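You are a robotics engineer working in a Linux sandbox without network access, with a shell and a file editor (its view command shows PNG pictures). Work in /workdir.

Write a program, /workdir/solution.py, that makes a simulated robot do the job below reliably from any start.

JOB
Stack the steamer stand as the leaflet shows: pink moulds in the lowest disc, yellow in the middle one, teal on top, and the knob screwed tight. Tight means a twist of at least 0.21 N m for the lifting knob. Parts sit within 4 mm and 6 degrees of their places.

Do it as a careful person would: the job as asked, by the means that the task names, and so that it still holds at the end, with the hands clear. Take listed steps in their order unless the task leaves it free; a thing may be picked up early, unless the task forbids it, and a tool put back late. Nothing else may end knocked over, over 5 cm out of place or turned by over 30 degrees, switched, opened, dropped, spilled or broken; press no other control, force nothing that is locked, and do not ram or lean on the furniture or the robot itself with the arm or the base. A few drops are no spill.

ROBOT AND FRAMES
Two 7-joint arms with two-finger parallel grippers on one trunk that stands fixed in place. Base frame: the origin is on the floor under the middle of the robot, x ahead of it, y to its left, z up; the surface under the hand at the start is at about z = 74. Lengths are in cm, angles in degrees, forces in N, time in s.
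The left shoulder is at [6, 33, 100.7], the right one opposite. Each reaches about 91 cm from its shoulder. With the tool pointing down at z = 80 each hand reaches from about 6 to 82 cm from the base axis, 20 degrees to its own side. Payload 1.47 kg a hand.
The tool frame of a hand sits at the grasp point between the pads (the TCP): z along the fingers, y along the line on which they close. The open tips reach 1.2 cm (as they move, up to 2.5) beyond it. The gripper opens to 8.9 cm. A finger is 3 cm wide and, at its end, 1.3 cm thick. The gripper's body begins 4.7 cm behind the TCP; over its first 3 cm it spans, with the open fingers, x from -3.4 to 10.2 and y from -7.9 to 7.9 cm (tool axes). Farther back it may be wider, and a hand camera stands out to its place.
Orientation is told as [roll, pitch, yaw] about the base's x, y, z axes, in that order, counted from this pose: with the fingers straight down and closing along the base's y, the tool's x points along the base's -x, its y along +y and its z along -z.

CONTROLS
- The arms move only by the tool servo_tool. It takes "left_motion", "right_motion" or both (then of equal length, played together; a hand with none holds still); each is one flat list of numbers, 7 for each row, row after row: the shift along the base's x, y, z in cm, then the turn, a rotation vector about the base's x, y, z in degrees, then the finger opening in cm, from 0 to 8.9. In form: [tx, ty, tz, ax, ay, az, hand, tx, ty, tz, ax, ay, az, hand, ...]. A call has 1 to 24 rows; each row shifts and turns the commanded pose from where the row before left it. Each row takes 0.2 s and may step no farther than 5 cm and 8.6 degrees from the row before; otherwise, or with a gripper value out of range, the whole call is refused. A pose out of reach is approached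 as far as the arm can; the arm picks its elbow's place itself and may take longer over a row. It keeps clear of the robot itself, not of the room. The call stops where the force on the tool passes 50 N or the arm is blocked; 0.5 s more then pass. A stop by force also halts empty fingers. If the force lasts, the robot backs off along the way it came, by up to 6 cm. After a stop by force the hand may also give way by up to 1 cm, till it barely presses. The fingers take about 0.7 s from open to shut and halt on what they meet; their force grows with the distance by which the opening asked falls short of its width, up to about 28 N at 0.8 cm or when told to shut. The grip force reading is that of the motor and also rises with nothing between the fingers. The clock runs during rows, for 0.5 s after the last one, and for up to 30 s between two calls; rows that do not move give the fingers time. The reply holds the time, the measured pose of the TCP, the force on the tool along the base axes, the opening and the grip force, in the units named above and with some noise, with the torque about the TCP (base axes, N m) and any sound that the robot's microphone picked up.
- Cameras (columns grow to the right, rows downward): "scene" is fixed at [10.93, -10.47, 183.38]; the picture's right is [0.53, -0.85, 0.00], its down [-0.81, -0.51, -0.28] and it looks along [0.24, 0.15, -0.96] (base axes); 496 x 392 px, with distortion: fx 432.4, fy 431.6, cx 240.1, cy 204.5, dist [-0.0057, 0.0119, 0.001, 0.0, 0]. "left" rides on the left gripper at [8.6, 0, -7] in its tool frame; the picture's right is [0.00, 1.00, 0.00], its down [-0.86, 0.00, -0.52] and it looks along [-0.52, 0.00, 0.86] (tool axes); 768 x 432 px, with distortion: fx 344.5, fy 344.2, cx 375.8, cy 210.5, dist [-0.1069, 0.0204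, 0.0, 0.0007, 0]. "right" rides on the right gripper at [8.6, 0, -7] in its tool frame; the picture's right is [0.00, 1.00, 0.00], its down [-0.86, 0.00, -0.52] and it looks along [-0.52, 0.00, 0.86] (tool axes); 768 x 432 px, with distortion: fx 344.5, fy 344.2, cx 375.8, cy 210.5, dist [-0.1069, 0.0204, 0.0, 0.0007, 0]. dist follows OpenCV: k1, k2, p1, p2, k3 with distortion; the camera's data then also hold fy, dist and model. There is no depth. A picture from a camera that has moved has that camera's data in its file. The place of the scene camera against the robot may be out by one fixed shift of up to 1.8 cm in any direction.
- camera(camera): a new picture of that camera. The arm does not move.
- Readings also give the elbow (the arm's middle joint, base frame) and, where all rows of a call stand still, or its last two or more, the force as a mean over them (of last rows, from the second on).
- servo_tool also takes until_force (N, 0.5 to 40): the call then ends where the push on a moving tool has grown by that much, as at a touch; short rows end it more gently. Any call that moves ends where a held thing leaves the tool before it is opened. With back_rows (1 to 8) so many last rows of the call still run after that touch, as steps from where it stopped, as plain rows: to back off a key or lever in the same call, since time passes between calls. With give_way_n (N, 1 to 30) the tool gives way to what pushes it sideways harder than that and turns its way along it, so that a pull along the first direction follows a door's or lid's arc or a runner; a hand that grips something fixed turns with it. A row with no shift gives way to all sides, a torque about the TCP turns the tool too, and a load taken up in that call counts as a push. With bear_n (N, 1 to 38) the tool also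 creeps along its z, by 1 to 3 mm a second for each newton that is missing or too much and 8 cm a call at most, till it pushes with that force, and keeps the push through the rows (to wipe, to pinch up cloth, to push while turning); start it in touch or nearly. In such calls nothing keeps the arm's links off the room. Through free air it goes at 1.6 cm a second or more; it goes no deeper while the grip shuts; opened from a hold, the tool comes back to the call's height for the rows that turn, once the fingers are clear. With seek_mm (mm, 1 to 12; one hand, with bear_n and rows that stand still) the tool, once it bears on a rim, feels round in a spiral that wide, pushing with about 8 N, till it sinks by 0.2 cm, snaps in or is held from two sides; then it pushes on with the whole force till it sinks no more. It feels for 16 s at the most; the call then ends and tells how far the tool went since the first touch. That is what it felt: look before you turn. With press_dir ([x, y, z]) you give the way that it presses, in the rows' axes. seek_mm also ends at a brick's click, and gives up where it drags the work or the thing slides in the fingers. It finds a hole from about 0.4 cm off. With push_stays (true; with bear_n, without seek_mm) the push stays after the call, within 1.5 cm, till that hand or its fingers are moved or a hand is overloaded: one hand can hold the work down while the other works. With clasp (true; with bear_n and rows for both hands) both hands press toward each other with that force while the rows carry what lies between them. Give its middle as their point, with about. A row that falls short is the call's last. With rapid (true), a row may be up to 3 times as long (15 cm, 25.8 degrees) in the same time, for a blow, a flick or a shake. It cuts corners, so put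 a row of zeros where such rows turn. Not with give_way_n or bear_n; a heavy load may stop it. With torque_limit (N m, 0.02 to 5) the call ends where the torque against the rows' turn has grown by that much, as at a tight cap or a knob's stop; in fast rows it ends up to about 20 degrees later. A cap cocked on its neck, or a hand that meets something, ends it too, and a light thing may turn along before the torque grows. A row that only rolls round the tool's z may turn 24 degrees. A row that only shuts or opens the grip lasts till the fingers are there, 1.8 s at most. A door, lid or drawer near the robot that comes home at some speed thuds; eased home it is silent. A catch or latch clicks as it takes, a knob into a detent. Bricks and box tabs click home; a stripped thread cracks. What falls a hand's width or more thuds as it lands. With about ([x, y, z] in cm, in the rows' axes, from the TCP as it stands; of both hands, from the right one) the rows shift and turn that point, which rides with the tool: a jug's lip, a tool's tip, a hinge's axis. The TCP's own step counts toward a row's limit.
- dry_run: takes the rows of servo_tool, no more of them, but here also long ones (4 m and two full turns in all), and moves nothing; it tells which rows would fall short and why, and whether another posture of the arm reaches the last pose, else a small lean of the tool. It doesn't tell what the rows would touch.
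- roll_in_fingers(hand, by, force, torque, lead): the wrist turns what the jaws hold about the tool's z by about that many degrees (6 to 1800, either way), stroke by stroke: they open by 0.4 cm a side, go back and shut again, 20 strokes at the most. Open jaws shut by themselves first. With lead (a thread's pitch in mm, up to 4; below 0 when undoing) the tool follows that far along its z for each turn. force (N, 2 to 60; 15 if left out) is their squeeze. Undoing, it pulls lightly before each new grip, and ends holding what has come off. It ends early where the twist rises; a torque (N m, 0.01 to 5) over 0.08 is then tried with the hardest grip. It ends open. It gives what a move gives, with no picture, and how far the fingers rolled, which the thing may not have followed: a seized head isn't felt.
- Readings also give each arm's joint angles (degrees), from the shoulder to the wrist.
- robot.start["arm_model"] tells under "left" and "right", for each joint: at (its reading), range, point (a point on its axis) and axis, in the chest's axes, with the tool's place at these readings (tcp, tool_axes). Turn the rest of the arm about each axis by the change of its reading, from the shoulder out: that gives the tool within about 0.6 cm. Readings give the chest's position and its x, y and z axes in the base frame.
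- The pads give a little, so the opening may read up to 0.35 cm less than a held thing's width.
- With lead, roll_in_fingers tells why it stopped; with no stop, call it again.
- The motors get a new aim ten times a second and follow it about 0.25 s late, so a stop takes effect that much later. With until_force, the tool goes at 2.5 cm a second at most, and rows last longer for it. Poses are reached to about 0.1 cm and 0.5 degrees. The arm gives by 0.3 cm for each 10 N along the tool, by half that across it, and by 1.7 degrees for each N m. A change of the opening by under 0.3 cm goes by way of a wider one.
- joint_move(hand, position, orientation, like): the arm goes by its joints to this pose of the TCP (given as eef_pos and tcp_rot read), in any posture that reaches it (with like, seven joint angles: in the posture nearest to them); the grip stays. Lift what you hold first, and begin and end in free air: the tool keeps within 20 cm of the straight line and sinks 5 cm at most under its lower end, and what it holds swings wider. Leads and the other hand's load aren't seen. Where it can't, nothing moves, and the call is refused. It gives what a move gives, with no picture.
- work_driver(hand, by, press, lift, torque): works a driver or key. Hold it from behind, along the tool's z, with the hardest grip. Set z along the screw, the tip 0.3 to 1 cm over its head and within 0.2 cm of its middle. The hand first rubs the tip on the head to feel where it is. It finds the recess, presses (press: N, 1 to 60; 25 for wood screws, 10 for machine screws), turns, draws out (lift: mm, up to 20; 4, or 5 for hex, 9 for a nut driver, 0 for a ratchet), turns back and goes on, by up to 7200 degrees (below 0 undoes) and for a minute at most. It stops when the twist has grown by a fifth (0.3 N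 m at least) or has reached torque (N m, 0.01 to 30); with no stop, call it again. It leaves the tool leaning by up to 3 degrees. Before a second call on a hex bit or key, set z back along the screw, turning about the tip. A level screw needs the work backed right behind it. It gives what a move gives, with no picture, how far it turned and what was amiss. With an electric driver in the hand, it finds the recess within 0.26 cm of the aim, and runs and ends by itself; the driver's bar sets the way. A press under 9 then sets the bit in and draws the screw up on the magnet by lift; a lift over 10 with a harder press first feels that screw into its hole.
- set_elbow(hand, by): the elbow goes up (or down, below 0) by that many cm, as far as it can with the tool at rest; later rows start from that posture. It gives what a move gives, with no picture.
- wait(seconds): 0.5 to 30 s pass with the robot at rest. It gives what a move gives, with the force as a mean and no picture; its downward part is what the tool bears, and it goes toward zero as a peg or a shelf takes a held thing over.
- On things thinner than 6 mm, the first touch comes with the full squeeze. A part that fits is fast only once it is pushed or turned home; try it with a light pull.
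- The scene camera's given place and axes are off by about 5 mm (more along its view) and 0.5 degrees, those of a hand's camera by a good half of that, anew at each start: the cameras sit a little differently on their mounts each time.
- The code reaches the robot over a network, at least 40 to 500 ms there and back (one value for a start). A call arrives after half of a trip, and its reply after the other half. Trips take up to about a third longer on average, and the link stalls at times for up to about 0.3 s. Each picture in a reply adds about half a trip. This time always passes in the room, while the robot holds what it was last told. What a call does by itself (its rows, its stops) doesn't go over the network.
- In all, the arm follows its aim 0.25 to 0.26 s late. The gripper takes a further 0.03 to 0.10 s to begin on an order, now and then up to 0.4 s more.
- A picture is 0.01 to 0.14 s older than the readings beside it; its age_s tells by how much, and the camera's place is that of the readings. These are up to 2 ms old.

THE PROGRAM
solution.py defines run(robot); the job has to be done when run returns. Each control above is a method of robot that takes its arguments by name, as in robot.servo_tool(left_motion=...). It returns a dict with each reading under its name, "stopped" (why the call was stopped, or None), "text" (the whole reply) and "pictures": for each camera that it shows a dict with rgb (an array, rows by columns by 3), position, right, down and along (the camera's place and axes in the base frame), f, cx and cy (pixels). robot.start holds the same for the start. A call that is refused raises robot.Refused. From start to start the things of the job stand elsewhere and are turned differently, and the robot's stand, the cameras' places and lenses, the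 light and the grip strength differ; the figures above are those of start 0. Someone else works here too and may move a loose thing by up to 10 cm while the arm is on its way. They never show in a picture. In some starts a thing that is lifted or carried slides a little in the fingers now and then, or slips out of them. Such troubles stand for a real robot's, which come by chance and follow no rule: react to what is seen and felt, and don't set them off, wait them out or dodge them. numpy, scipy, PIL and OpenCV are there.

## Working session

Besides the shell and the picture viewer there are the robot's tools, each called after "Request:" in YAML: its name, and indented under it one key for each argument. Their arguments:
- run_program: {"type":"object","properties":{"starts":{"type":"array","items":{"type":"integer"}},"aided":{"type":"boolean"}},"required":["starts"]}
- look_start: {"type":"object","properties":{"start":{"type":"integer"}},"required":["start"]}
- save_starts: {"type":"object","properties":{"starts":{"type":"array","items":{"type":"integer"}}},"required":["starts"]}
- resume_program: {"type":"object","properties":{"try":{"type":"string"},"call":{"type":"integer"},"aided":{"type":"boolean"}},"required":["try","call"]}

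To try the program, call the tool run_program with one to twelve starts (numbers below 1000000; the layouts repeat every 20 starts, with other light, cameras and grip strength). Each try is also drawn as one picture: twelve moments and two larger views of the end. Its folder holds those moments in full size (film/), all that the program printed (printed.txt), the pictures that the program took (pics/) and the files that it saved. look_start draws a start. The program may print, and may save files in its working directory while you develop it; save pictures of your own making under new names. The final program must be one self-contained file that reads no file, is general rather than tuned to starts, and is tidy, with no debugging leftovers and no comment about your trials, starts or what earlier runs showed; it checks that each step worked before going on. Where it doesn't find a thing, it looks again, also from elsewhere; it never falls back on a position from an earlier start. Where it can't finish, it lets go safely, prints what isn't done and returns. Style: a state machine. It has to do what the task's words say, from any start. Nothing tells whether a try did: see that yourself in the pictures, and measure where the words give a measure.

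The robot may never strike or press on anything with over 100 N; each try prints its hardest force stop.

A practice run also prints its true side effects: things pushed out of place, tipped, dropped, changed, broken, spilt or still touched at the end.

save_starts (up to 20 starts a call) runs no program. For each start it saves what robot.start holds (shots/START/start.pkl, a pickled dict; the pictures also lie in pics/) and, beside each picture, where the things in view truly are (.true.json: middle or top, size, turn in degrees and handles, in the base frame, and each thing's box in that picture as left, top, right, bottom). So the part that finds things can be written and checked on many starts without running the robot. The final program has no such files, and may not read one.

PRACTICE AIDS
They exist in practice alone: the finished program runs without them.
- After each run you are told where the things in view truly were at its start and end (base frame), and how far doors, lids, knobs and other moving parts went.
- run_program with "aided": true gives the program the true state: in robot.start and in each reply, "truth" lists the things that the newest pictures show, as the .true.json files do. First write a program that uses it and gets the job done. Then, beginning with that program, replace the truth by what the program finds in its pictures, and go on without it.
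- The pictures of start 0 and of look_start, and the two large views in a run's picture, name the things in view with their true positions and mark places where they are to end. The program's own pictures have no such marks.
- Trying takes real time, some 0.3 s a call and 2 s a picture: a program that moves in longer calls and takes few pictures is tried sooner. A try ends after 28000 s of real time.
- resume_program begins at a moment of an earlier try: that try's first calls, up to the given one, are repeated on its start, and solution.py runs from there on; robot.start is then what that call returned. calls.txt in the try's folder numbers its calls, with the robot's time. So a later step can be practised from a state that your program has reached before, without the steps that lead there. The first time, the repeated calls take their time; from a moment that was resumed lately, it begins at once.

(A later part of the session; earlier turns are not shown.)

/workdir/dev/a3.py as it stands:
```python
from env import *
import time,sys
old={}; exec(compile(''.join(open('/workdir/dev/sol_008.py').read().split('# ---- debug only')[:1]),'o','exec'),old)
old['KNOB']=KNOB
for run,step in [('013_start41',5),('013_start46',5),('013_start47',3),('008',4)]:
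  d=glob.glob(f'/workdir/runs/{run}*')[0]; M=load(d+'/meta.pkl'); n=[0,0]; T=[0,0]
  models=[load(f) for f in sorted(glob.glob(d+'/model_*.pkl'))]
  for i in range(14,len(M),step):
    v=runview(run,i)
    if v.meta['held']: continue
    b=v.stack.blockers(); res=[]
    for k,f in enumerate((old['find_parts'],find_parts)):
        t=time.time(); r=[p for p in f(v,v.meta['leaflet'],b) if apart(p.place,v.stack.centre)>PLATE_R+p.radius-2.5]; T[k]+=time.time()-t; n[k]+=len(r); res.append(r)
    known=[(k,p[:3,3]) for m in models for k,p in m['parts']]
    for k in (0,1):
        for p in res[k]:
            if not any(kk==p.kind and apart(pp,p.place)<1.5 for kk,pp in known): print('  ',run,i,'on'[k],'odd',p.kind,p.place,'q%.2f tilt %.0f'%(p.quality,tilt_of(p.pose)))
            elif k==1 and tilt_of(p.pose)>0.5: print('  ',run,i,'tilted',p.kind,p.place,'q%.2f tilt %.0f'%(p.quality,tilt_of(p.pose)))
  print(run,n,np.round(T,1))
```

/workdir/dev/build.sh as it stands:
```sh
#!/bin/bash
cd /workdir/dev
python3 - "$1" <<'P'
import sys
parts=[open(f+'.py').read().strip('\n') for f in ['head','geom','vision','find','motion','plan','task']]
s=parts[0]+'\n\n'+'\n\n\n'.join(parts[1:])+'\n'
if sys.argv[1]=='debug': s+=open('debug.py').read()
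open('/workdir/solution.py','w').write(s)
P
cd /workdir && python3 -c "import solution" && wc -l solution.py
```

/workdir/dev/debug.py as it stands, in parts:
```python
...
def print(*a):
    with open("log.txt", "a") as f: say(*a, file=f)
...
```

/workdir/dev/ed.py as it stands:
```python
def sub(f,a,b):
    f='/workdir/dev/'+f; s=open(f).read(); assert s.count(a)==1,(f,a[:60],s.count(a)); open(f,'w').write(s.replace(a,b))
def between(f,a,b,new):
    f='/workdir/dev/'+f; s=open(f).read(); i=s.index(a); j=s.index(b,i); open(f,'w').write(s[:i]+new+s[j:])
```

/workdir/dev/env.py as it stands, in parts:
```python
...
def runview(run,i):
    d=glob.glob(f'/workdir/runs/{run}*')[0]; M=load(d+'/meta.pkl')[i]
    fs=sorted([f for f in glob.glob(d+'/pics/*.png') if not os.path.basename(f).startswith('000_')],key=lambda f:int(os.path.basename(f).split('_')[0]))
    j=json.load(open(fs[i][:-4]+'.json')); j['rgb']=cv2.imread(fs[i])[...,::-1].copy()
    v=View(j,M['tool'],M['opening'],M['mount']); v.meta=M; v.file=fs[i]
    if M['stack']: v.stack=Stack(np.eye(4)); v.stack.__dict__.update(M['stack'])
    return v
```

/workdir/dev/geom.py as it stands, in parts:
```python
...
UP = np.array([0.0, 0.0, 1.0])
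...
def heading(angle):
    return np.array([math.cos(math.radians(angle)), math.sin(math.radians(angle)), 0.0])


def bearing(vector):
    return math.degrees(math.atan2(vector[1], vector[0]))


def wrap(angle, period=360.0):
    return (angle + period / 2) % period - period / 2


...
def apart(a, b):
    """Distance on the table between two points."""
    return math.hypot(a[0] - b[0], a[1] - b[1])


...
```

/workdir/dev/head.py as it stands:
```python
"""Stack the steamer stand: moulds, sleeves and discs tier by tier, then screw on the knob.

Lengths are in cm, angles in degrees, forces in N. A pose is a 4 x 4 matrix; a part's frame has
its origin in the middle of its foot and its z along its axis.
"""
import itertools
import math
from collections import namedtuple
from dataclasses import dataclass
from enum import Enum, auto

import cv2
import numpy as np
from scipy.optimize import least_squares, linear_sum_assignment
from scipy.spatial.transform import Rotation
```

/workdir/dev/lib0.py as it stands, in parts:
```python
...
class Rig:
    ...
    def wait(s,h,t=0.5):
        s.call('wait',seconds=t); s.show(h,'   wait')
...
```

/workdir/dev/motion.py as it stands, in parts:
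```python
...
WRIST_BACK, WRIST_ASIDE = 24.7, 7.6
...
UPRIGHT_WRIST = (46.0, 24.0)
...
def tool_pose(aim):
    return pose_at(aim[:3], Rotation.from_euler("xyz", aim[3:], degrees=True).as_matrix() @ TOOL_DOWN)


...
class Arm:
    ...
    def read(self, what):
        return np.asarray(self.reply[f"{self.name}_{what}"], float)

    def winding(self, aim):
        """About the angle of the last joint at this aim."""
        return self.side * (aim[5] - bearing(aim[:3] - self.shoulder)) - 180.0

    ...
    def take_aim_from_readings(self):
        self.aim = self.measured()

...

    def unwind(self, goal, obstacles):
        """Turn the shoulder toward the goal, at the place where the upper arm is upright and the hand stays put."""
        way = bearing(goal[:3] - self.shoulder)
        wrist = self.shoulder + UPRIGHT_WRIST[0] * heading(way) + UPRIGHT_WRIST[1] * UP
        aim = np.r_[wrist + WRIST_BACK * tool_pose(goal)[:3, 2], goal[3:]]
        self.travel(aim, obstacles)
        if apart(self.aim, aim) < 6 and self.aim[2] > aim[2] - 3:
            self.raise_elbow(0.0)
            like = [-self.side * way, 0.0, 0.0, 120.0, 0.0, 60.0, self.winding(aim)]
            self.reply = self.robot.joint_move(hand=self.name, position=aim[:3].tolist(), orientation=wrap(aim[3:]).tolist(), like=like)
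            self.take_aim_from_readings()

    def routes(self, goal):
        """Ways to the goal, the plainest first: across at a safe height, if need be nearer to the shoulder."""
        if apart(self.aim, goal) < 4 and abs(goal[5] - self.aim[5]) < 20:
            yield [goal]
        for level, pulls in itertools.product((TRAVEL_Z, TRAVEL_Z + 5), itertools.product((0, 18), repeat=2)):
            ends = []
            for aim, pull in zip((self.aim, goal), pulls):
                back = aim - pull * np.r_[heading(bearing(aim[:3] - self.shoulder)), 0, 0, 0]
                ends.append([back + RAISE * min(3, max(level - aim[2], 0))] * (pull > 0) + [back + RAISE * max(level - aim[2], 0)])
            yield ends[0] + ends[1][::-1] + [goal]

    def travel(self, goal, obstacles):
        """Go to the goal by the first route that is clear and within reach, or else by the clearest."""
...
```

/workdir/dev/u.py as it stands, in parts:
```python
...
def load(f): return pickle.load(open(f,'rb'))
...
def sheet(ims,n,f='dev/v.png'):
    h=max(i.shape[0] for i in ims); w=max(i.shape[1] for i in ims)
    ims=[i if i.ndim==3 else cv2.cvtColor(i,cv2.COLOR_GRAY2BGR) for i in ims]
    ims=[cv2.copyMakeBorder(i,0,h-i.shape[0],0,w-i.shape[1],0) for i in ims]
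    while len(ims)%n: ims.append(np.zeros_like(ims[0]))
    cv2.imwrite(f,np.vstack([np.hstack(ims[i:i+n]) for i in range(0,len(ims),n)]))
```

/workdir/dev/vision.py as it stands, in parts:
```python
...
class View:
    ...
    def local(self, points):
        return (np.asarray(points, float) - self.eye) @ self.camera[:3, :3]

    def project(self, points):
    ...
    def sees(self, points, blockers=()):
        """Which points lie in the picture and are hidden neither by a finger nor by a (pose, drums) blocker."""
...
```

```bash
cd /workdir; for s in 42 48 49 51; do echo == $s; grep -B5 -A3 "refused" runs/016_start$s/log.txt | cut -c1-200; grep -B3 -A1 joint_move runs/016_start$s/calls.txt | cut -c1-260; done; grep -h "elbow" runs/016_start*/log.txt | cut -c1-150 | head -40
```

```text
== 42
[276] GRASP
   glide True [-13, -2, 424] [-7, 1, 205] [1, 3, 15]
   part sleeve [64.92 55.21 74.01] tilt 0.0 q 0.84 misturn 0.0 open 3.27 18.8
[288] CARRY
   elbow left [  6.23  27.02 129.96] -> [  6.17  27.03 129.67] [ 141.   10. -110.  115.   10.   69.   -3.]
CARRY: the robot refused a call: it found no way there; nothing moved
[295] GIVE_UP
Not done: stopped at the sleeve.
[295] CLEAR
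== 48
[187] GRASP
   glide True [43, 59, 422] [17, 33, 197] [10, 0, 4]
   part pink [44.41 50.47 73.96] tilt 0.0 q 0.83 misturn 0.0 open 5.15 21.9
[200] CARRY
   elbow left [  6.37  25.8  129.71] -> [  8.27  29.48 130.35] [ 156.    5. -127.  114.   14.   71.   74.]
CARRY: the robot refused a call: it found no way there; nothing moved
[208] GIVE_UP
Not done: stopped at the pink.
[208] CLEAR
== 49
[120] GRASP
   glide True [20, 93, 425] [1, 39, 205] [-12, 7, 1]
   part pink [48.9  59.32 73.91] tilt 0.0 q 0.82 misturn 0.0 open 5.12 14.1
[132] CARRY
   elbow left [  8.41  29.93 130.17] -> [  8.41  29.93 130.17] [ 145.    6. -127.  115.   16.   70.   84.]
CARRY: the robot refused a call: it found no way there; nothing moved
[139] GIVE_UP
Not done: stopped at the pink.
[139] CLEAR
== 51
[162] GRASP
   glide True [55, 56, 428] [27, 21, 218] [2, -1, -1]
   part pink [50.93 35.92 74.35] tilt 0.0 q 0.87 misturn 0.0 open 5.08 16.3
[177] CARRY
   elbow left [  9.21  29.47 130.16] -> [  9.21  29.47 130.16] [ 144.    5. -122.  115.   14.   63.  118.]
CARRY: the robot refused a call: it found no way there; nothing moved
[185] GIVE_UP
Not done: stopped at the pink.
[185] CLEAR
   elbow right [ -2.3  -55.6  118.31] -> [ -8.5  -39.43 125.85] [  19.  -42.  -18.  138.  -12.   82. -142.]
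   elbow left [ 18.59  57.71 111.77] -> [ 14.32  37.59 128.85] [ 122.  -12. -118.  131.  -28.   48.  -67.]
   elbow right [ -6.08 -54.49 117.24] -> [ -7.96 -32.86 126.74] [  -3.  -38.   -8.  150.   -5.   68. -119.]
   elbow left [  6.23  27.02 129.96] -> [  6.17  27.03 129.67] [ 141.   10. -110.  115.   10.   69.   -3.]
   elbow left [  4.42  58.19 117.1 ] -> [ 10.3   40.67 129.17] [  84.  -11. -106.  133.   -8.   54.   29.]
   elbow left [ -6.59  52.19 119.46] -> [ -7.69  32.19 127.07] [  -6.  -38.   -6.  149.   -3.   68. -100.]
   elbow right [  9.28 -31.3  130.34] -> [  9.28 -31.3  130.34] [ 141.    4. -136.  114.   -4.   77.  -39.]
   roll time: 1083.1 | right_eef_pos: [54.88, 8.65, 91.48] | right_tcp_rot: [-0.3, -0.2, 41.0] | right_force: [0.9, -0.2, 0.6] | right_mean force: [-0
   roll time: 1144.2 | right_eef_pos: [54.88, 8.64, 91.29] | right_tcp_rot: [0.0, 0.0, 50.7] | right_force: [0.2, 1.0, 0.3] | right_mean force: [-0.22
   roll time: 1178.2 | right_eef_pos: [54.89, 8.66, 91.21] | right_tcp_rot: [0.2, -0.1, -113.5] | right_force: [-0.3, -0.2, 0.7] | right_mean force: [
   elbow right [ -4.41 -52.39 120.51] -> [ -8.58 -37.64 126.4 ] [  13.  -41.  -13.  139.   -9.   81. -145.]
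   elbow left [ 17.55  44.79 125.58] -> [ 11.32  36.03 129.87] [ 98. -11. -70. 114.  -1.  72.  74.]
   elbow right [  1.48 -57.72 117.08] -> [ -6.16 -37.46 127.31] [  15.  -36.  -13.  144.   -8.   71. -132.]
   elbow left [ 10.59  42.83 128.53] -> [  9.81  36.94 129.9 ] [  70.   -8.  -67.  114.   -8.   69. -134.]
   elbow right [ -4.21 -52.28 120.71] -> [ -8.61 -37.34 126.35] [  12.  -41.  -13.  138.   -9.   82. -146.]
   elbow left [  6.81  58.06 116.15] -> [ 12.02  43.61 127.68] [ 100.  -17. -124.  124.  -13.   56.   29.]
   elbow left [  6.37  25.8  129.71] -> [  8.27  29.48 130.35] [ 156.    5. -127.  114.   14.   71.   74.]
   elbow left [ -5.62  49.95 121.93] -> [ -8.61  39.87 125.75] [  20.  -42.  -18.  138.  -12.   82. -142.]
   elbow left [  6.65  58.63 116.12] -> [ 15.12  45.56 126.36] [ 116.  -22. -150.  112.   -5.   57.   43.]
   elbow left [  8.41  29.93 130.17] -> [  8.41  29.93 130.17] [ 145.    6. -127.  115.   16.   70.   84.]
   elbow right [ -4.13 -52.76 120.36] -> [ -8.59 -38.85 126.03] [  17.  -41.  -16.  139.  -11.   82. -143.]
   elbow left [  7.26  61.29 109.43] -> [  9.93  41.33 128.91] [ 80. -14. -97. 136. -34.  47. -68.]
   elbow left [ -7.44  50.24 121.07] -> [ -8.44  36.73 126.36] [  9. -40. -18. 149. -12.  70.  18.]
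   elbow right [  1.7  -57.32 117.54] -> [ -6.   -40.34 126.97] [  25.  -37.  -20.  144.  -13.   72. -128.]
   elbow left [  9.07   4.62 109.19] -> [ -6.12  26.48 127.19] [ 159.   37. -164.  144.   10.   72.  129.]
   elbow left [  9.91  31.74 130.25] -> [  9.91  31.74 130.25] [ 136.    4. -137.  115.    3.   68.  138.]
   elbow right [ 10.86 -43.66 128.46] -> [ 10.03 -37.95 129.91] [  76.  -10.  -71.  114.  -10.   69. -132.]
   elbow right [ -3.24 -54.08 119.35] -> [ -8.3  -39.22 125.95] [-162.   42.  163.  139.  -11.   82. -143.]
   elbow right [ -7.23 -50.39 120.77] -> [ -8.45 -37.11 126.34] [-171.   40.  162.  149.  -12.   69.  121.]
   elbow left [ 16.49  53.36 119.75] -> [ 16.68  41.28 127.2 ] [ 127.  -20. -131.  120.  -10.   55.   46.]
   elbow left [  9.21  29.47 130.16] -> [  9.21  29.47 130.16] [ 144.    5. -122.  115.   14.   63.  118.]
   elbow right [ -3.84 -53.38 119.82] -> [ -8.68 -36.28 126.48] [   9.  -40.  -11.  139.   -7.   81. -148.]
   elbow left [ 15.81  49.93 123.29] -> [ 14.54  38.88 128.58] [ 116.  -14. -110.  131.   -8.   50.   56.]
   elbow left [ -7.05  49.79 121.53] -> [ -7.65  34.5  126.95] [  1. -38. -12. 149.  -8.  68.  46.]
   roll time: 926.6 | right_eef_pos: [51.03, -5.71, 91.19] | right_tcp_rot: [0.9, 0.4, 50.6] | right_force: [-0.9, -0.1, 0.7] | right_mean force: [-0.
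   roll time: 988.5 | right_eef_pos: [51.0, -5.66, 91.08] | right_tcp_rot: [0.2, 0.1, 49.8] | right_force: [1.5, -0.6, 0.5] | right_mean force: [-0.1,
   roll time: 1022.7 | right_eef_pos: [50.99, -5.77, 91.15] | right_tcp_rot: [-1.1, -0.6, -126.1] | right_force: [0.3, 1.4, 0.8] | right_mean force: [
```

View /workdir/runs/016_start45/film.png

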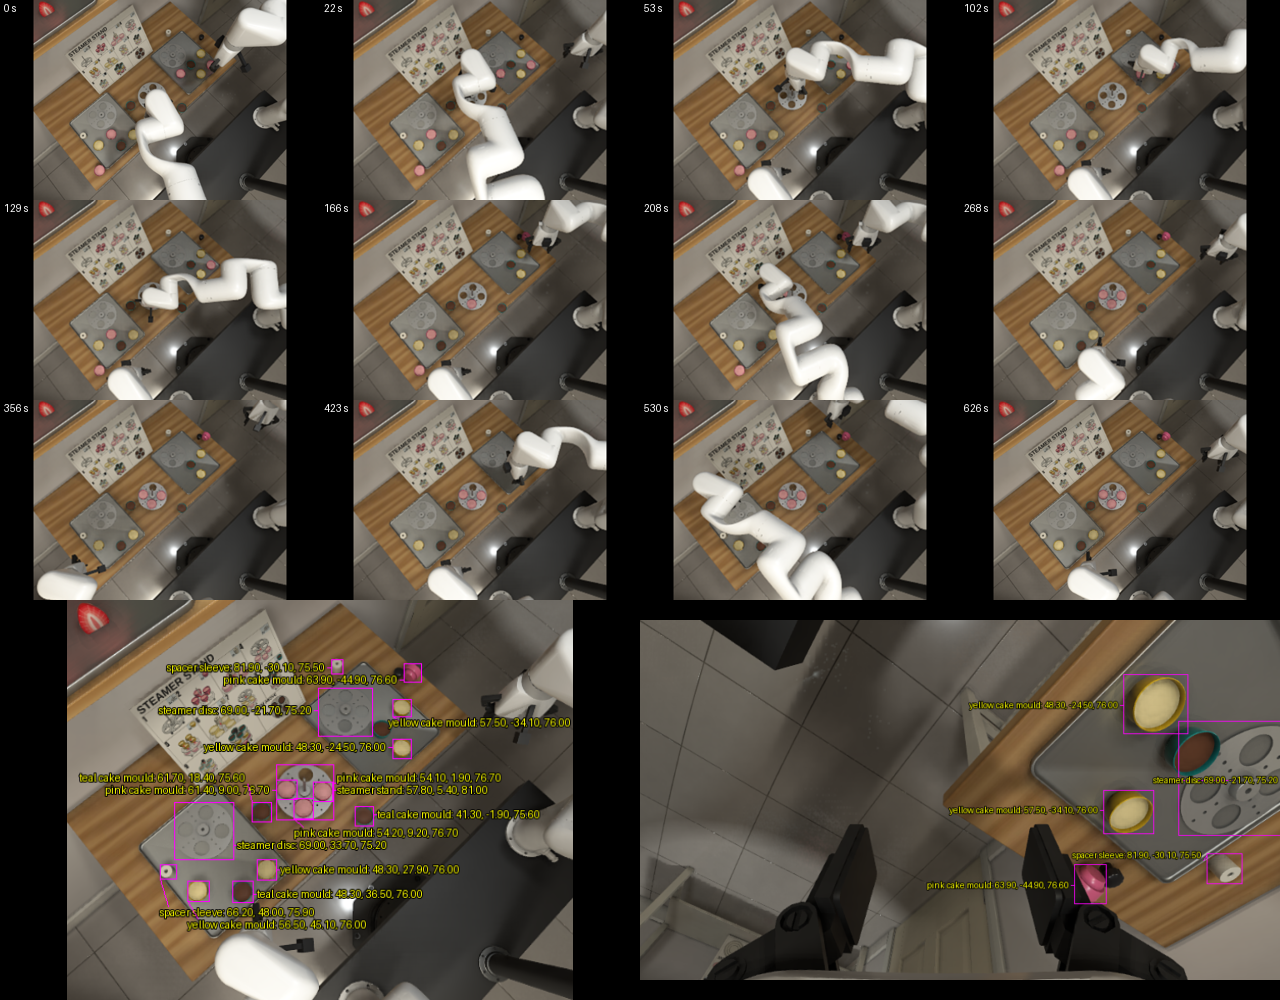

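```bash
cd /workdir; for s in 42 48 49 51; do tail -n 5 runs/016_start$s/calls.txt | cut -c1-200; done; grep -n -i "joint" runs/016_start45/calls.txt runs/016_start43/calls.txt | cut -c1-250; cat dev/mkres.py; python3 - <<'P'
import pickle,numpy as np
np.set_printoptions(precision=2,suppress=True,linewidth=200)
s=pickle.load(open('shots/0/start.pkl','rb'))
for h in ('left','right'):
    m=s['arm_model'][h]
    for k,v in m.items(): print(h,k,np.array(v).tolist())
P
```

```text
137 292.8 s servo_tool
138 294.6 s servo_tool
139 295.4 s set_elbow
140 298.3 s servo_tool
141 299.2 s servo_tool
85 200.2 s servo_tool
86 205.0 s servo_tool
87 207.1 s servo_tool
88 208.4 s set_elbow
89 211.4 s servo_tool
51 131.9 s servo_tool
52 136.5 s servo_tool
53 138.5 s servo_tool
54 139.4 s set_elbow
55 142.1 s servo_tool
65 181.8 s servo_tool
66 183.9 s servo_tool
67 185.1 s set_elbow
68 188.7 s servo_tool
69 190.0 s servo_tool
runs/016_start45/calls.txt:80:80 200.0 s joint_move
runs/016_start45/calls.txt:219:219 607.6 s joint_move
runs/016_start43/calls.txt:83:83 223.5 s joint_move
# usage: python3 dev/mkres.py model.pkl experiment.py   -> solution.py (debug build + resume harness)
import sys,subprocess,pickle,base64
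subprocess.run(['/workdir/dev/build.sh','debug'])
m=pickle.load(open(sys.argv[1],'rb'))
s0=pickle.load(open('/workdir/shots/0/start.pkl','rb'))
m['arm_model']=s0['arm_model']
import numpy as np
def plain(o):
    if isinstance(o,np.ndarray): return 'np.array(%r)'%o.tolist()
    if isinstance(o,dict): return '{'+','.join('%r:%s'%(k,plain(v)) for k,v in o.items())+'}'
    if isinstance(o,list): return '['+','.join(map(plain,o))+']'
    if isinstance(o,tuple): return '('+''.join(plain(x)+',' for x in o)+')'
    if isinstance(o,np.generic): return repr(o.item())
    return repr(o)
s=open('/workdir/solution.py').read()+'\n_M='+plain(m)+'''
def _resume(robot):
    class R:
        def __getattr__(self, k): return getattr(robot, k)
        def roll_in_fingers(self, **k):
            r = robot.roll_in_fingers(**k); print("   roll", " | ".join(l for l in r["text"].split("\\n") if not l.startswith(("chest", "truth", "left_" if k["hand"] == "right" else "right_")))); return r
    r = R(); st = dict(robot.wait(seconds=0.5)); st["arm_model"] = _M["arm_model"]
    st["pictures"] = {n: robot.camera(camera=n)["pictures"][n] for n in ("left", "right")}
    _META.extend([None, None])
    r.start = st; j = Job(r); _JOB[0] = j; j.uncalibrated = []
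    j.parts = [Part(*p) for p in _M["parts"]]; j.vacated = [Part(*p) for p in _M["vacated"]]; j.leaflet = _M["leaflet"]
    j.stack = Stack(np.eye(4)); j.stack.__dict__.update(_M["stack"])
    for a, m in zip(j.arms, _M["mounts"]): a.mount = m; a.opening = min(float(a.read("opening")), 8.9)
    return j
'''+open(sys.argv[2]).read()
open('/workdir/solution.py','w').write(s)
left at [50.2, -10.94, -21.26, 112.73, -4.04, 77.52, -149.81]
left range [[-175.0, 175.0], [-116.0, 118.0], [-175.0, 175.0], [-3.0, 181.0], [-175.0, 175.0], [-95.0, 178.0], [-175.0, 175.0]]
left point [[6.0, 33.0, 0.0], [6.0, 33.0, 0.0], [2.44, 37.27, 28.77], [6.98, 34.8, 29.7], [37.61, 17.63, 29.84], [37.61, 17.63, 29.84], [44.18, 13.81, 20.14]]
left axis [[0.0, 0.0, -1.0], [0.7683, 0.6401, 0.0], [0.1215, -0.1458, -0.9818], [0.4881, 0.8701, -0.0688], [-0.8441, 0.4907, 0.2163], [0.5025, 0.8646, -0.0001], [0.0003, 0.0, 1.0]]
left slides [False, False, False, False, False, False, False]
left tcp [44.17, 13.81, 5.16]
left tool_axes [[-1.0, -0.0004, 0.0003], [-0.0004, 1.0, 0.0], [-0.0003, 0.0, -1.0]]
right at [78.95, -35.15, -46.84, 125.13, -25.19, 81.44, -138.14]
right range [[-175.0, 175.0], [-116.0, 118.0], [-175.0, 175.0], [-3.0, 181.0], [-175.0, 175.0], [-95.0, 178.0], [-175.0, 175.0]]
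right point [[6.0, -33.0, 0.0], [6.0, -33.0, 0.0], [2.77, -49.56, 23.96], [7.09, -47.41, 26.02], [35.29, -26.57, 27.88], [35.29, -26.57, 27.88], [40.96, -21.51, 18.18]]
right axis [[0.0, 0.0, 1.0], [-0.9814, 0.1918, 0.0], [-0.1104, -0.565, 0.8177], [-0.5569, 0.7166, 0.42], [0.7368, 0.6596, -0.1485], [-0.6671, 0.7449, -0.001], [0.0009, -0.0005, -1.0]]
right slides [False, False, False, False, False, False, False]
right tcp [40.98, -21.51, 3.2]
right tool_axes [[-1.0, 0.0002, -0.0009], [0.0002, 1.0, -0.0005], [0.0009, -0.0005, -1.0]]
```

```bash
cd /workdir; cat > solution.py <<'P'
import numpy as np
def run(robot):
    r = robot.wait(seconds=0.5)
    def show(t, r): print(t, r["time"], r["left_eef_pos"], r["left_tcp_rot"], r["left_joint angles"], r["left_elbow"], r["left_opening"], r["stopped"])
    show("now", r); print(r["right_eef_pos"], r["right_joint angles"])
    p, o, j = np.array(r["left_eef_pos"]), list(r["left_tcp_rot"]), np.array(r["left_joint angles"])
    def jm(t, p, like):
        try:
            r = robot.joint_move(hand="left", position=[float(v) for v in p], orientation=o, **({"like": [float(v) for v in like]} if like is not None else {})); show(t + " ok", r); return True
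        except robot.Refused as e:
            print(t, "refused", e); return False
    like = [20, 0, 0, 120, 0, 60, j[6]]
    if jm("same", p, like): return
    for frac in (0.7, 0.5, 0.3):
        l = j.copy(); d = frac * (j[0] - 20); l[0] -= d; l[2] += d
        if jm("part %.1f" % frac, p, l): break
    jm("again", p, like)
    jm("none", p, None)
    jm("lower", p - (0, 0, 3), like)
    jm("higher", p + (0, 0, 3), like)
P
```

```text
(no output)
```

Request:
resume_program:
  try: "016_start49"
  call: 54

```text
start 49: the program ran to its end; ended at 142 s after 9 calls; force stops 0; side effects: st pink1 is still touched; picture: runs/017_start49/film.png
truly, at the start (base frame, cm): steamer stand middle [57.8, 8.9, 81.0], turned -63.0 degrees; pink cake mould middle [47.3, 60.0, 75.6], turned -30.0 degrees; pink cake mould middle [56.5, 41.5, 76.0], turned -90.0 degrees; pink cake mould middle [48.3, -28.1, 76.0], turned -90.0 degrees; pink cake mould middle [56.5, -10.9, 76.0], turned -90.0 degrees; spacer sleeve middle [73.9, 16.8, 75.5], turned 147.0 degrees; steamer disc middle [69.0, 38.7, 75.2], turned -90.0 degrees; yellow cake mould middle [50.1, 32.3, 76.0], turned 5.0 degrees; yellow cake mould middle [56.5, 50.1, 76.0], turned -90.0 degrees; yellow cake mould middle [48.3, -19.5, 76.0], turned -90.0 degrees; yellow cake mould middle [55.5, -27.5, 76.0], turned 80.0 degrees; spacer sleeve middle [69.9, -38.4, 75.5], turned -32.0 degrees; steamer disc middle [69.0, -16.7, 75.2], turned -90.0 degrees; teal cake mould middle [48.3, 41.5, 76.0], turned -90.0 degrees; teal cake mould middle [60.5, 25.4, 75.6], turned -104.0 degrees; teal cake mould middle [48.3, -10.9, 76.0], turned -90.0 degrees
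truly, at the end (base frame, cm): steamer stand middle [57.8, 8.9, 81.0], turned -63.0 degrees; pink cake mould middle [47.8, 13.9, 98.0], turned -34.0 degrees; pink cake mould middle [56.5, 41.5, 76.0], turned -90.0 degrees; pink cake mould middle [48.3, -28.1, 76.0], turned -90.0 degrees; pink cake mould middle [56.5, -10.9, 76.0], turned -90.0 degrees; spacer sleeve middle [73.9, 16.8, 75.5], turned 147.0 degrees; steamer disc middle [69.0, 38.7, 75.2], turned -90.0 degrees; yellow cake mould middle [50.1, 32.3, 76.0], turned 5.0 degrees; yellow cake mould middle [56.5, 50.1, 76.0], turned -90.0 degrees; yellow cake mould middle [48.3, -19.5, 76.0], turned -90.0 degrees; yellow cake mould middle [55.5, -27.5, 76.0], turned 80.0 degrees; spacer sleeve middle [69.9, -38.4, 75.5], turned -32.0 degrees; steamer disc middle [69.0, -16.7, 75.2], turned -90.0 degrees; teal cake mould middle [48.3, 41.5, 76.0], turned -90.0 degrees; teal cake mould middle [60.5, 25.4, 75.6], turned -104.0 degrees; teal cake mould middle [48.3, -10.9, 76.0], turned -90.0 degrees
now 140.1 [47.79, 13.8, 100.4] [-0.2, -10.1, -107.8] [141.2, 6.3, -123.6, 114.9, 16.4, 69.6, 83.7] [8.45, 29.23, 130.01] 5.1 None
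[34.07, -38.89, 97.03] [33.7, -47.4, -36.6, 147.3, -26.9, 75.8, 161.3]
same refused it found no way there; nothing moved
part 0.7 refused it found no way there; nothing moved
part 0.5 refused it found no way there; nothing moved
part 0.3 refused it found no way there; nothing moved
again refused it found no way there; nothing moved
none ok 141.4 [47.81, 13.79, 100.42] [-0.2, -10.1, -107.8] [136.2, 7.2, -119.1, 114.8, 17.5, 70.0, 82.8] [8.36, 28.71, 129.91] 5.1 None
lower refused it found no way there; nothing moved
higher refused it found no way there; nothing moved
```

```bash
cd /workdir; grep -h "unwind" runs/016_start45/log.txt; python3 - <<'P'
import pickle
m=pickle.load(open('shots/0/start.pkl','rb'))['arm_model']['left']
m={k:__import__('numpy').array(v).tolist() for k,v in m.items()}
open('solution.py','w').write('M=%r\n'%m+'''
import numpy as np
from scipy.spatial.transform import Rotation as Ro
from scipy.optimize import least_squares
np.set_printoptions(precision=1,suppress=True,linewidth=200)
def fk(j):
    p=np.array(M['tcp']); A=np.array(M['tool_axes']).T
    for i in range(6,-1,-1):
        R=Ro.from_rotvec(np.array(M['axis'][i])*(j[i]-M['at'][i]),degrees=True).as_matrix(); c=np.array(M['point'][i])
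        p=c+R@(p-c); A=R@A
    return p+(0,0,100.7),A
def ik(j0,j1):
    p0,A0=fk(j0)
    def f(x):
        p,A=fk(np.r_[j1,x]); return np.r_[p-p0,Ro.from_matrix(A@A0.T).as_rotvec(degrees=True)]
    x=j0[1:].copy(); x[1]+=j0[0]-j1
    s=least_squares(f,x); return np.r_[j1,s.x],s.cost
def run(robot):
    r = robot.wait(seconds=0.5)
    def show(t, r): print(t, r["time"], r["left_eef_pos"], r["left_tcp_rot"], r["left_joint angles"], r["left_elbow"], r["stopped"])
    p, o, j = np.array(r["left_eef_pos"]), list(r["left_tcp_rot"]), np.array(r["left_joint angles"])
    print(fk(j)[0],p)
    def jm(t, p, like):
        try:
            r = robot.joint_move(hand="left", position=[float(v) for v in p], orientation=o, **({"like": [float(v) for v in like]} if like is not None else {})); show(t + " ok", r); return True
        except robot.Refused as e:
            print(t, "refused", e); return False
    jm("self",p,j)
    for j1 in (130,115,100,80,60,40,20):
        l,c=ik(j,j1); jm("%s %.2f"%(l,c),p,l)
''')
P
```

```text
   unwind left [ 158.  -50. -112.   77.  -37.   82.   87.] -> [ 45.  -3. -21. 114.   9.  73.  66.] [ 45.25  11.93 100.33   0.2  -10.2  224.3 ] 6 s
   unwind left [ 143.  -45. -117.   70.  -39.   86. -120.] -> [  11.   -3.  -10.  115.   -0.   68. -140.] [51.99 33.05 99.97 -0.1  -0.1  40.1 ] 5 s
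```

Request:
resume_program:
  try: "016_start49"
  call: 54

```text
start 49: the program ran to its end; ended at 147 s after 9 calls; force stops 0; side effects: st pink1 is still touched; picture: runs/018_start49/film.png
truly, at the start (base frame, cm): steamer stand middle [57.8, 8.9, 81.0], turned -63.0 degrees; pink cake mould middle [47.3, 60.0, 75.6], turned -30.0 degrees; pink cake mould middle [56.5, 41.5, 76.0], turned -90.0 degrees; pink cake mould middle [48.3, -28.1, 76.0], turned -90.0 degrees; pink cake mould middle [56.5, -10.9, 76.0], turned -90.0 degrees; spacer sleeve middle [73.9, 16.8, 75.5], turned 147.0 degrees; steamer disc middle [69.0, 38.7, 75.2], turned -90.0 degrees; yellow cake mould middle [50.1, 32.3, 76.0], turned 5.0 degrees; yellow cake mould middle [56.5, 50.1, 76.0], turned -90.0 degrees; yellow cake mould middle [48.3, -19.5, 76.0], turned -90.0 degrees; yellow cake mould middle [55.5, -27.5, 76.0], turned 80.0 degrees; spacer sleeve middle [69.9, -38.4, 75.5], turned -32.0 degrees; steamer disc middle [69.0, -16.7, 75.2], turned -90.0 degrees; teal cake mould middle [48.3, 41.5, 76.0], turned -90.0 degrees; teal cake mould middle [60.5, 25.4, 75.6], turned -104.0 degrees; teal cake mould middle [48.3, -10.9, 76.0], turned -90.0 degrees
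truly, at the end (base frame, cm): steamer stand middle [57.8, 8.9, 81.0], turned -63.0 degrees; pink cake mould middle [47.9, 13.9, 98.0], turned -34.0 degrees; pink cake mould middle [56.5, 41.5, 76.0], turned -90.0 degrees; pink cake mould middle [48.3, -28.1, 76.0], turned -90.0 degrees; pink cake mould middle [56.5, -10.9, 76.0], turned -90.0 degrees; spacer sleeve middle [73.9, 16.8, 75.5], turned 147.0 degrees; steamer disc middle [69.0, 38.7, 75.2], turned -90.0 degrees; yellow cake mould middle [50.1, 32.3, 76.0], turned 5.0 degrees; yellow cake mould middle [56.5, 50.1, 76.0], turned -90.0 degrees; yellow cake mould middle [48.3, -19.5, 76.0], turned -90.0 degrees; yellow cake mould middle [55.5, -27.5, 76.0], turned 80.0 degrees; spacer sleeve middle [69.9, -38.4, 75.5], turned -32.0 degrees; steamer disc middle [69.0, -16.7, 75.2], turned -90.0 degrees; teal cake mould middle [48.3, 41.5, 76.0], turned -90.0 degrees; teal cake mould middle [60.5, 25.4, 75.6], turned -104.0 degrees; teal cake mould middle [48.3, -10.9, 76.0], turned -90.0 degrees
[ 47.8  13.8 100.4] [ 47.8  13.8 100.4]
self ok 141.1 [47.78, 13.79, 100.41] [-0.2, -10.1, -107.8] [137.4, 7.1, -120.2, 114.9, 17.3, 69.9, 83.0] [8.36, 28.81, 129.91] None
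[ 130.     8.9 -113.7  114.7   19.4   70.5   81.3] 0.00 ok 142.0 [47.78, 13.81, 100.41] [-0.2, -10.1, -107.8] [129.3, 9.3, -113.2, 114.7, 19.8, 70.7, 81.1] [8.01, 27.98, 129.96] None
[ 115.    19.2 -103.8  113.8   29.7   74.7   73.4] 0.00 ok 143.2 [47.82, 13.82, 100.4] [-0.2, -10.1, -107.8] [113.4, 21.2, -103.3, 113.7, 31.7, 75.8, 71.8] [6.92, 22.19, 128.77] None
[100.  -15.3 -73.8 115.3  -5.   67.7 100.6] 0.00 refused it found no way there; nothing moved
[ 80.   -6.7 -57.6 115.4   4.8  67.6  92.9] 0.00 refused it found no way there; nothing moved
[ 60.   -4.5 -38.9 115.3   7.9  67.9  90.4] 0.00 refused it found no way there; nothing moved
[ 40.   -3.7 -19.5 115.2   9.6  68.2  89.1] 0.00 refused it found no way there; nothing moved
[ 20.   -3.4  -0.1 115.2  10.9  68.4  88.1] 0.00 ok 146.6 [47.85, 13.76, 100.37] [-0.2, -10.1, -107.8] [22.8, -3.3, -2.8, 115.1, 10.7, 68.3, 88.2] [9.55, 31.71, 130.19] None
```

```bash
cd /workdir; python3 - <<'P'
s=open('solution.py').read()
i=s.index('    jm("self"')
s=s[:i]+'''    sh=np.array([6,33,0.]); u=(p-sh)*(1,1,0); u/=np.linalg.norm(u)
    for d,j2 in ((-3,-8),(-6,-15),(-10,-22),(-14,-30),(4,5),(8,15),(0,-3)):
        for j4 in (115,):
            if jm("d %d"%d,p+d*u,[22,j2,0,j4-0.8*d,0,68,j[6]]):
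                for k in range(5):
                    if jm("   back",p,j+np.array([3*k,0,-3*k,0,0,0,0])): break
'''
s=s.replace('print(t, r["time"], r["left_eef_pos"], r["left_tcp_rot"], r["left_joint angles"], r["left_elbow"], r["stopped"])','print(t, r["time"], r["left_eef_pos"], r["left_joint angles"], r["stopped"])')
open('solution.py','w').write(s)
P
```

```text
(no output)
```

Request:
resume_program:
  try: "016_start49"
  call: 54

```text
start 49: the program ran to its end; ended at 147 s after 9 calls; force stops 0; side effects: st pink1 is still touched; picture: runs/019_start49/film.png
truly, at the start (base frame, cm): steamer stand middle [57.8, 8.9, 81.0], turned -63.0 degrees; pink cake mould middle [47.3, 60.0, 75.6], turned -30.0 degrees; pink cake mould middle [56.5, 41.5, 76.0], turned -90.0 degrees; pink cake mould middle [48.3, -28.1, 76.0], turned -90.0 degrees; pink cake mould middle [56.5, -10.9, 76.0], turned -90.0 degrees; spacer sleeve middle [73.9, 16.8, 75.5], turned 147.0 degrees; steamer disc middle [69.0, 38.7, 75.2], turned -90.0 degrees; yellow cake mould middle [50.1, 32.3, 76.0], turned 5.0 degrees; yellow cake mould middle [56.5, 50.1, 76.0], turned -90.0 degrees; yellow cake mould middle [48.3, -19.5, 76.0], turned -90.0 degrees; yellow cake mould middle [55.5, -27.5, 76.0], turned 80.0 degrees; spacer sleeve middle [69.9, -38.4, 75.5], turned -32.0 degrees; steamer disc middle [69.0, -16.7, 75.2], turned -90.0 degrees; teal cake mould middle [48.3, 41.5, 76.0], turned -90.0 degrees; teal cake mould middle [60.5, 25.4, 75.6], turned -104.0 degrees; teal cake mould middle [48.3, -10.9, 76.0], turned -90.0 degrees
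truly, at the end (base frame, cm): steamer stand middle [57.8, 8.9, 81.0], turned -63.0 degrees; pink cake mould middle [47.8, 13.9, 98.0], turned -34.0 degrees; pink cake mould middle [56.5, 41.5, 76.0], turned -90.0 degrees; pink cake mould middle [48.3, -28.1, 76.0], turned -90.0 degrees; pink cake mould middle [56.5, -10.9, 76.0], turned -90.0 degrees; spacer sleeve middle [73.9, 16.8, 75.5], turned 147.0 degrees; steamer disc middle [69.0, 38.7, 75.2], turned -90.0 degrees; yellow cake mould middle [50.1, 32.3, 76.0], turned 5.0 degrees; yellow cake mould middle [56.5, 50.1, 76.0], turned -90.0 degrees; yellow cake mould middle [48.3, -19.5, 76.0], turned -90.0 degrees; yellow cake mould middle [55.5, -27.5, 76.0], turned 80.0 degrees; spacer sleeve middle [69.9, -38.4, 75.5], turned -32.0 degrees; steamer disc middle [69.0, -16.7, 75.2], turned -90.0 degrees; teal cake mould middle [48.3, 41.5, 76.0], turned -90.0 degrees; teal cake mould middle [60.5, 25.4, 75.6], turned -104.0 degrees; teal cake mould middle [48.3, -10.9, 76.0], turned -90.0 degrees
[ 47.8  13.8 100.4] [ 47.8  13.8 100.4]
d -3 refused it found no way there; nothing moved
d -6 refused it found no way there; nothing moved
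d -10 refused it found no way there; nothing moved
d -14 refused it found no way there; nothing moved
d 4 refused it found no way there; nothing moved
d 8 ok 143.9 [55.08, 10.47, 100.39] [13.6, 11.9, 7.7, 96.9, 9.1, 70.9, 90.5] None
   back ok 147.1 [47.73, 13.8, 100.43] [132.9, 8.4, -116.3, 115.0, 18.8, 70.2, 81.9] None
d 0 refused it found no way there; nothing moved
```

```bash
cd /workdir; python3 - <<'P'
s=open('solution.py').read()
i=s.index('    def jm(')
s=s[:i]+'''    import time
    def jm(p, like):
        try:
            r = robot.joint_move(hand="left", position=[float(v) for v in p], orientation=o, like=[float(v) for v in like]); return np.array(r["left_joint angles"])
        except robot.Refused as e:
            return None
    sh=np.array([6,33,0.]); u=(p-sh)*(1,1,0); u/=np.linalg.norm(u); A0=fk(j)[1]
    def sol(q,j3):
        def f(x):
            pp,A=fk(np.r_[x[:2],j3,x[2:]]); return np.r_[pp-q,Ro.from_matrix(A@A0.T).as_rotvec(degrees=True)]
        x=least_squares(f,[22-j3,0,115,0,68,j[6]]).x; return np.r_[x[:2],j3,x[2:]]
    for d in (-12,-6,0,6,12):
        out=[]
        for j3 in (-40,-20,0,20,40):
            l=sol(p+d*u,j3); t=time.time(); g=jm(p+d*u,l); out.append("%s%.0f/%.0f"%("OK" if g is not None else "--",l[0],l[1]))
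            if g is not None:
                for k in range(8):
                    b=jm(p,j+np.array([3*k,0,-3*k,0,0,0,0]))
                    if b is not None: break
                out.append("(back%d %s)"%(k,None if b is None else round(b[0])))
        print(d,*out)
'''
open('solution.py','w').write(s)
P
```

```text
(no output)
```

Request:
resume_program:
  try: "016_start49"
  call: 54

```text
start 49: the program ran to its end; ended at 223 s after 123 calls; force stops 0; side effects: st pink1 is still touched; picture: runs/020_start49/film.png
truly, at the start (base frame, cm): steamer stand middle [57.8, 8.9, 81.0], turned -63.0 degrees; pink cake mould middle [47.3, 60.0, 75.6], turned -30.0 degrees; pink cake mould middle [56.5, 41.5, 76.0], turned -90.0 degrees; pink cake mould middle [48.3, -28.1, 76.0], turned -90.0 degrees; pink cake mould middle [56.5, -10.9, 76.0], turned -90.0 degrees; spacer sleeve middle [73.9, 16.8, 75.5], turned 147.0 degrees; steamer disc middle [69.0, 38.7, 75.2], turned -90.0 degrees; yellow cake mould middle [50.1, 32.3, 76.0], turned 5.0 degrees; yellow cake mould middle [56.5, 50.1, 76.0], turned -90.0 degrees; yellow cake mould middle [48.3, -19.5, 76.0], turned -90.0 degrees; yellow cake mould middle [55.5, -27.5, 76.0], turned 80.0 degrees; spacer sleeve middle [69.9, -38.4, 75.5], turned -32.0 degrees; steamer disc middle [69.0, -16.7, 75.2], turned -90.0 degrees; teal cake mould middle [48.3, 41.5, 76.0], turned -90.0 degrees; teal cake mould middle [60.5, 25.4, 75.6], turned -104.0 degrees; teal cake mould middle [48.3, -10.9, 76.0], turned -90.0 degrees
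truly, at the end (base frame, cm): steamer stand middle [57.8, 8.9, 81.0], turned -63.0 degrees; pink cake mould middle [47.8, 14.0, 98.2], turned -33.0 degrees; pink cake mould middle [56.5, 41.5, 76.0], turned -90.0 degrees; pink cake mould middle [48.3, -28.1, 76.0], turned -90.0 degrees; pink cake mould middle [56.5, -10.9, 76.0], turned -90.0 degrees; spacer sleeve middle [73.9, 16.8, 75.5], turned 147.0 degrees; steamer disc middle [69.0, 38.7, 75.2], turned -90.0 degrees; yellow cake mould middle [50.1, 32.3, 76.0], turned 5.0 degrees; yellow cake mould middle [56.5, 50.1, 76.0], turned -90.0 degrees; yellow cake mould middle [48.3, -19.5, 76.0], turned -90.0 degrees; yellow cake mould middle [55.5, -27.5, 76.0], turned 80.0 degrees; spacer sleeve middle [69.9, -38.4, 75.5], turned -32.0 degrees; steamer disc middle [69.0, -16.7, 75.2], turned -90.0 degrees; teal cake mould middle [48.3, 41.5, 76.0], turned -90.0 degrees; teal cake mould middle [60.5, 25.4, 75.6], turned -104.0 degrees; teal cake mould middle [48.3, -10.9, 76.0], turned -90.0 degrees
[ 47.8  13.8 100.4] [ 47.8  13.8 100.4]
-12 OK67/-37 (back7 155) --42/-29 --18/-27 ---6/-29 ---32/-37
-6 OK64/-20 (back7 None) OK41/-16 (back7 None) OK19/-15 (back7 None) OK-3/-16 (back7 None) OK-26/-20 (back7 None)
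0 OK61/-5 (back7 None) OK40/-4 (back7 None) OK20/-3 (back7 None) OK-1/-4 (back7 None) OK-21/-5 (back7 None)
6 OK57/10 (back0 133) OK39/8 (back0 133) OK20/8 (back0 132) OK2/8 (back0 132) ---16/10
12 OK52/25 (back0 131) OK37/21 (back0 132) OK21/20 (back0 132) OK5/21 (back0 132) OK-11/25 (back0 132)
```

```bash
cd /workdir/dev; cat env.py u.py ed.py; python3 - <<'P'
from ed import *
between('motion.py','    def unwind(self','    def routes(self','''    def unwind(self, goal, obstacles):
        """Turn the shoulder toward the goal, near the place where the upper arm is upright and the hand stays put."""
        way = bearing(goal[:3] - self.shoulder)
        upright = self.shoulder + UPRIGHT_WRIST[0] * heading(way) + UPRIGHT_WRIST[1] * UP
        aim = np.r_[upright + WRIST_BACK * tool_pose(goal)[:3, 2], goal[3:]]
        self.travel(aim, obstacles)
        for farther in (6, 0, 11, -5) if apart(self.aim, aim) < 6 and self.aim[2] > aim[2] - 3 else ():
            like = [-self.side * way, 2.0 * farther - 3, 0.0, 115.0 - 2 * farther, 0.0, 68.0, self.winding(aim)]
            with contextlib.suppress(self.robot.Refused):
                self.reply = self.robot.joint_move(hand=self.name, position=(aim[:3] + farther * heading(way)).tolist(),
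                                                   orientation=wrap(aim[3:]).tolist(), like=like)
                self.take_aim_from_readings()
                return

''')
sub('head.py','import itertools','import contextlib\nimport itertools')
P
grep -n "def routes" -B3 motion.py
cat > /tmp/t.py <<'P'
import sys; sys.path.insert(0,'/workdir/dev')
from env import *
P
cd /workdir; dev/build.sh debug; grep -n -A12 "^\[501\] LOST" runs/016_start50/log.txt | cut -c1-150; sed -n '/^\[385\]/,/^\[440\]/p' runs/016_start50/log.txt | head -5; grep -n -B8 -A10 "No good grip" runs/016_start50/log.txt | cut -c1-200
```

```text
import os,sys
from u import *
for f in ['head','geom','vision','find','motion','plan','task']:
    if os.path.exists(f'/workdir/dev/{f}.py'): exec(compile(open(f'/workdir/dev/{f}.py').read(),f+'.py','exec'))
np.set_printoptions(precision=2,suppress=True,linewidth=170)
_C=pose_at([8.6,0,-7],np.array([[0,1,0],[-0.8564,0,-0.5162],[-0.5162,0,0.8564]]).T)
def mk(p,opening=8.9,mount=np.zeros(6)):
    if isinstance(p,str): p=load(p)
    cam=pose_at(p['position'],np.array([p['right'],p['down'],p['along']]).T)
    return View(p,p.get('tool',cam@np.linalg.inv(_C)),p.get('opening',opening),p.get('mount',mount))
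def draw(v,shape,pose,im=None,k=1,col=(0,255,0),blockers=()):
    if im is None: im=zoom(v.rgb[...,::-1].copy(),k)
    for q in outline(v,shape,pose,blockers).pixels:
        cv2.circle(im,tuple((((q+.5)*k-.5)*8).round().astype(int)),6,col,-1,shift=3)
    return im
def crop(v,shape,pose,size=300,blockers=(),gam=0.8):
    px=outline(v,shape,pose,blockers).pixels
    if len(px)<3: return np.zeros((size,size,3),np.uint8)
    c=(px.max(0)+px.min(0))/2; h=(px.max(0)-px.min(0)).max()*0.65; k=size/(2*h)
    M=np.array([[k,0,size/2-k*c[0]],[0,k,size/2-k*c[1]]])
    im=cv2.warpAffine(v.rgb[...,::-1].copy(),M,(size,size),flags=cv2.INTER_CUBIC); im=(255*(im/255.)**gam).astype(np.uint8)
    for q in px: cv2.circle(im,tuple(((q*k+M[:,2])*8).round().astype(int)),7,(255,0,0),-1,shift=3)
    return np.ascontiguousarray(im[::-1,::-1])
def runview(run,i):
    d=glob.glob(f'/workdir/runs/{run}*')[0]; M=load(d+'/meta.pkl')[i]
    fs=sorted([f for f in glob.glob(d+'/pics/*.png') if not os.path.basename(f).startswith('000_')],key=lambda f:int(os.path.basename(f).split('_')[0]))
    j=json.load(open(fs[i][:-4]+'.json')); j['rgb']=cv2.imread(fs[i])[...,::-1].copy()
    v=View(j,M['tool'],M['opening'],M['mount']); v.meta=M; v.file=fs[i]
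    if M['stack']: v.stack=Stack(np.eye(4)); v.stack.__dict__.update(M['stack'])
    return v
import cv2,numpy as np,pickle,glob,json
def load(f): return pickle.load(open(f,'rb'))
def bgr(p): return np.ascontiguousarray(p['rgb'][...,::-1])
def zoom(im,k): return cv2.resize(im,None,fx=k,fy=k,interpolation=cv2.INTER_CUBIC)
def sheet(ims,n,f='dev/v.png'):
    h=max(i.shape[0] for i in ims); w=max(i.shape[1] for i in ims)
    ims=[i if i.ndim==3 else cv2.cvtColor(i,cv2.COLOR_GRAY2BGR) for i in ims]
    ims=[cv2.copyMakeBorder(i,0,h-i.shape[0],0,w-i.shape[1],0) for i in ims]
    while len(ims)%n: ims.append(np.zeros_like(ims[0]))
    cv2.imwrite(f,np.vstack([np.hstack(ims[i:i+n]) for i in range(0,len(ims),n)]))
def sub(f,a,b):
    f='/workdir/dev/'+f; s=open(f).read(); assert s.count(a)==1,(f,a[:60],s.count(a)); open(f,'w').write(s.replace(a,b))
def between(f,a,b,new):
    f='/workdir/dev/'+f; s=open(f).read(); i=s.index(a); j=s.index(b,i); open(f,'w').write(s[:i]+new+s[j:])
195-                self.take_aim_from_readings()
196-                return
197-
198:    def routes(self, goal):
1600 solution.py
231:[501] LOST
232-The yellow part has slipped out; looking for it.
233-   pic 47
234-[503] PLAN
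235-   errand left yellow [38.03 22.92 74.19] lean 0 cost 1.4 hole 3 [46.83 -8.58 79.7 ] w -58 cpu 1.4
236-[503] APPROACH
237-   pic 48
238-[514] GRASP
239-   glide True [-5, 18, 438] [5, 15, 211] [3, 13, -2]
240-   part yellow [38.45 23.   74.05] tilt 0.0 q 0.54 misturn 0.5 open 5.09 18.7
241-[529] CARRY
242-[534] AIM
243-   pic 49
170-   part sleeve [45.93 -3.5  77.54] tilt 0.6 q 0.80 misturn 0.0 open 4.8 0.1
171-[387] TURN_DISC
172-[387] PLAN
173-   errand left disc [59.32 28.6  74.35] lean 0 cost 0.0 hole None [45.92 -3.5  80.6 ] w -40 cpu 0.2
174-[387] APPROACH
175-   pic 37
176-[394] GRASP
177-   glide True [-1, -2, 437] [-6, 7, 216] [-1, -7, 2]
178:No good grip on the disc part; trying again.
179-   part disc [59.   28.72 74.38] tilt 0.0 q 0.89 misturn 0.0 open 4.8 0.0
180-[410] PLAN
181-   errand left disc [59.   28.72 74.38] lean 0 cost 0.0 hole None [45.92 -3.5  80.6 ] w -40 cpu 0.2
182-[410] APPROACH
183-   pic 38
184-The disc part is not where it was seen; looking for it again.
185-[412] PLAN
186-   errand left disc [49.3  27.39 74.43] lean 0 cost 0.0 hole None [45.92 -3.5  80.6 ] w -38 cpu 0.2
187-[412] APPROACH
188-   pic 39
```

```bash
cd /workdir; cat > dev/t1.py <<'P'
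from env import *
def patch(v,p,r=5,size=240):
    c=v.project(np.array([p],float))[0]; h=r*v.focal[0]/v.local(np.array(p,float))[2]; k=size/(2*h)
    M=np.array([[k,0,size/2-k*c[0]],[0,k,size/2-k*c[1]]])
    im=cv2.warpAffine(v.rgb[...,::-1].copy(),M,(size,size),flags=cv2.INTER_CUBIC); return (255*(im/255.)**0.8).astype(np.uint8)
if __name__=='__main__':
  ims=[]
  for run,p,t0 in (('016_start45',(63.9,-44.9,76.6),164),('016_start50',(46.1,43.4,77.0),500)):
    M=load(glob.glob(f'runs/{run}*')[0]+'/meta.pkl'); n=0
    for i,m in enumerate(M):
        if m['time']<t0 or apart(m['tool'][:3,3],p)>35: continue
        v=runview(run,i)
        if v.sees(np.array([p])).all() and n<10:
            im=patch(v,p); cv2.putText(im,f'{i} d{np.linalg.norm(v.eye-p):.0f}',(3,15),0,.5,(0,255,0)); ims.append(im); n+=1
  sheet(ims,5)
P
python3 dev/t1.py
```

```text
(no output)
```

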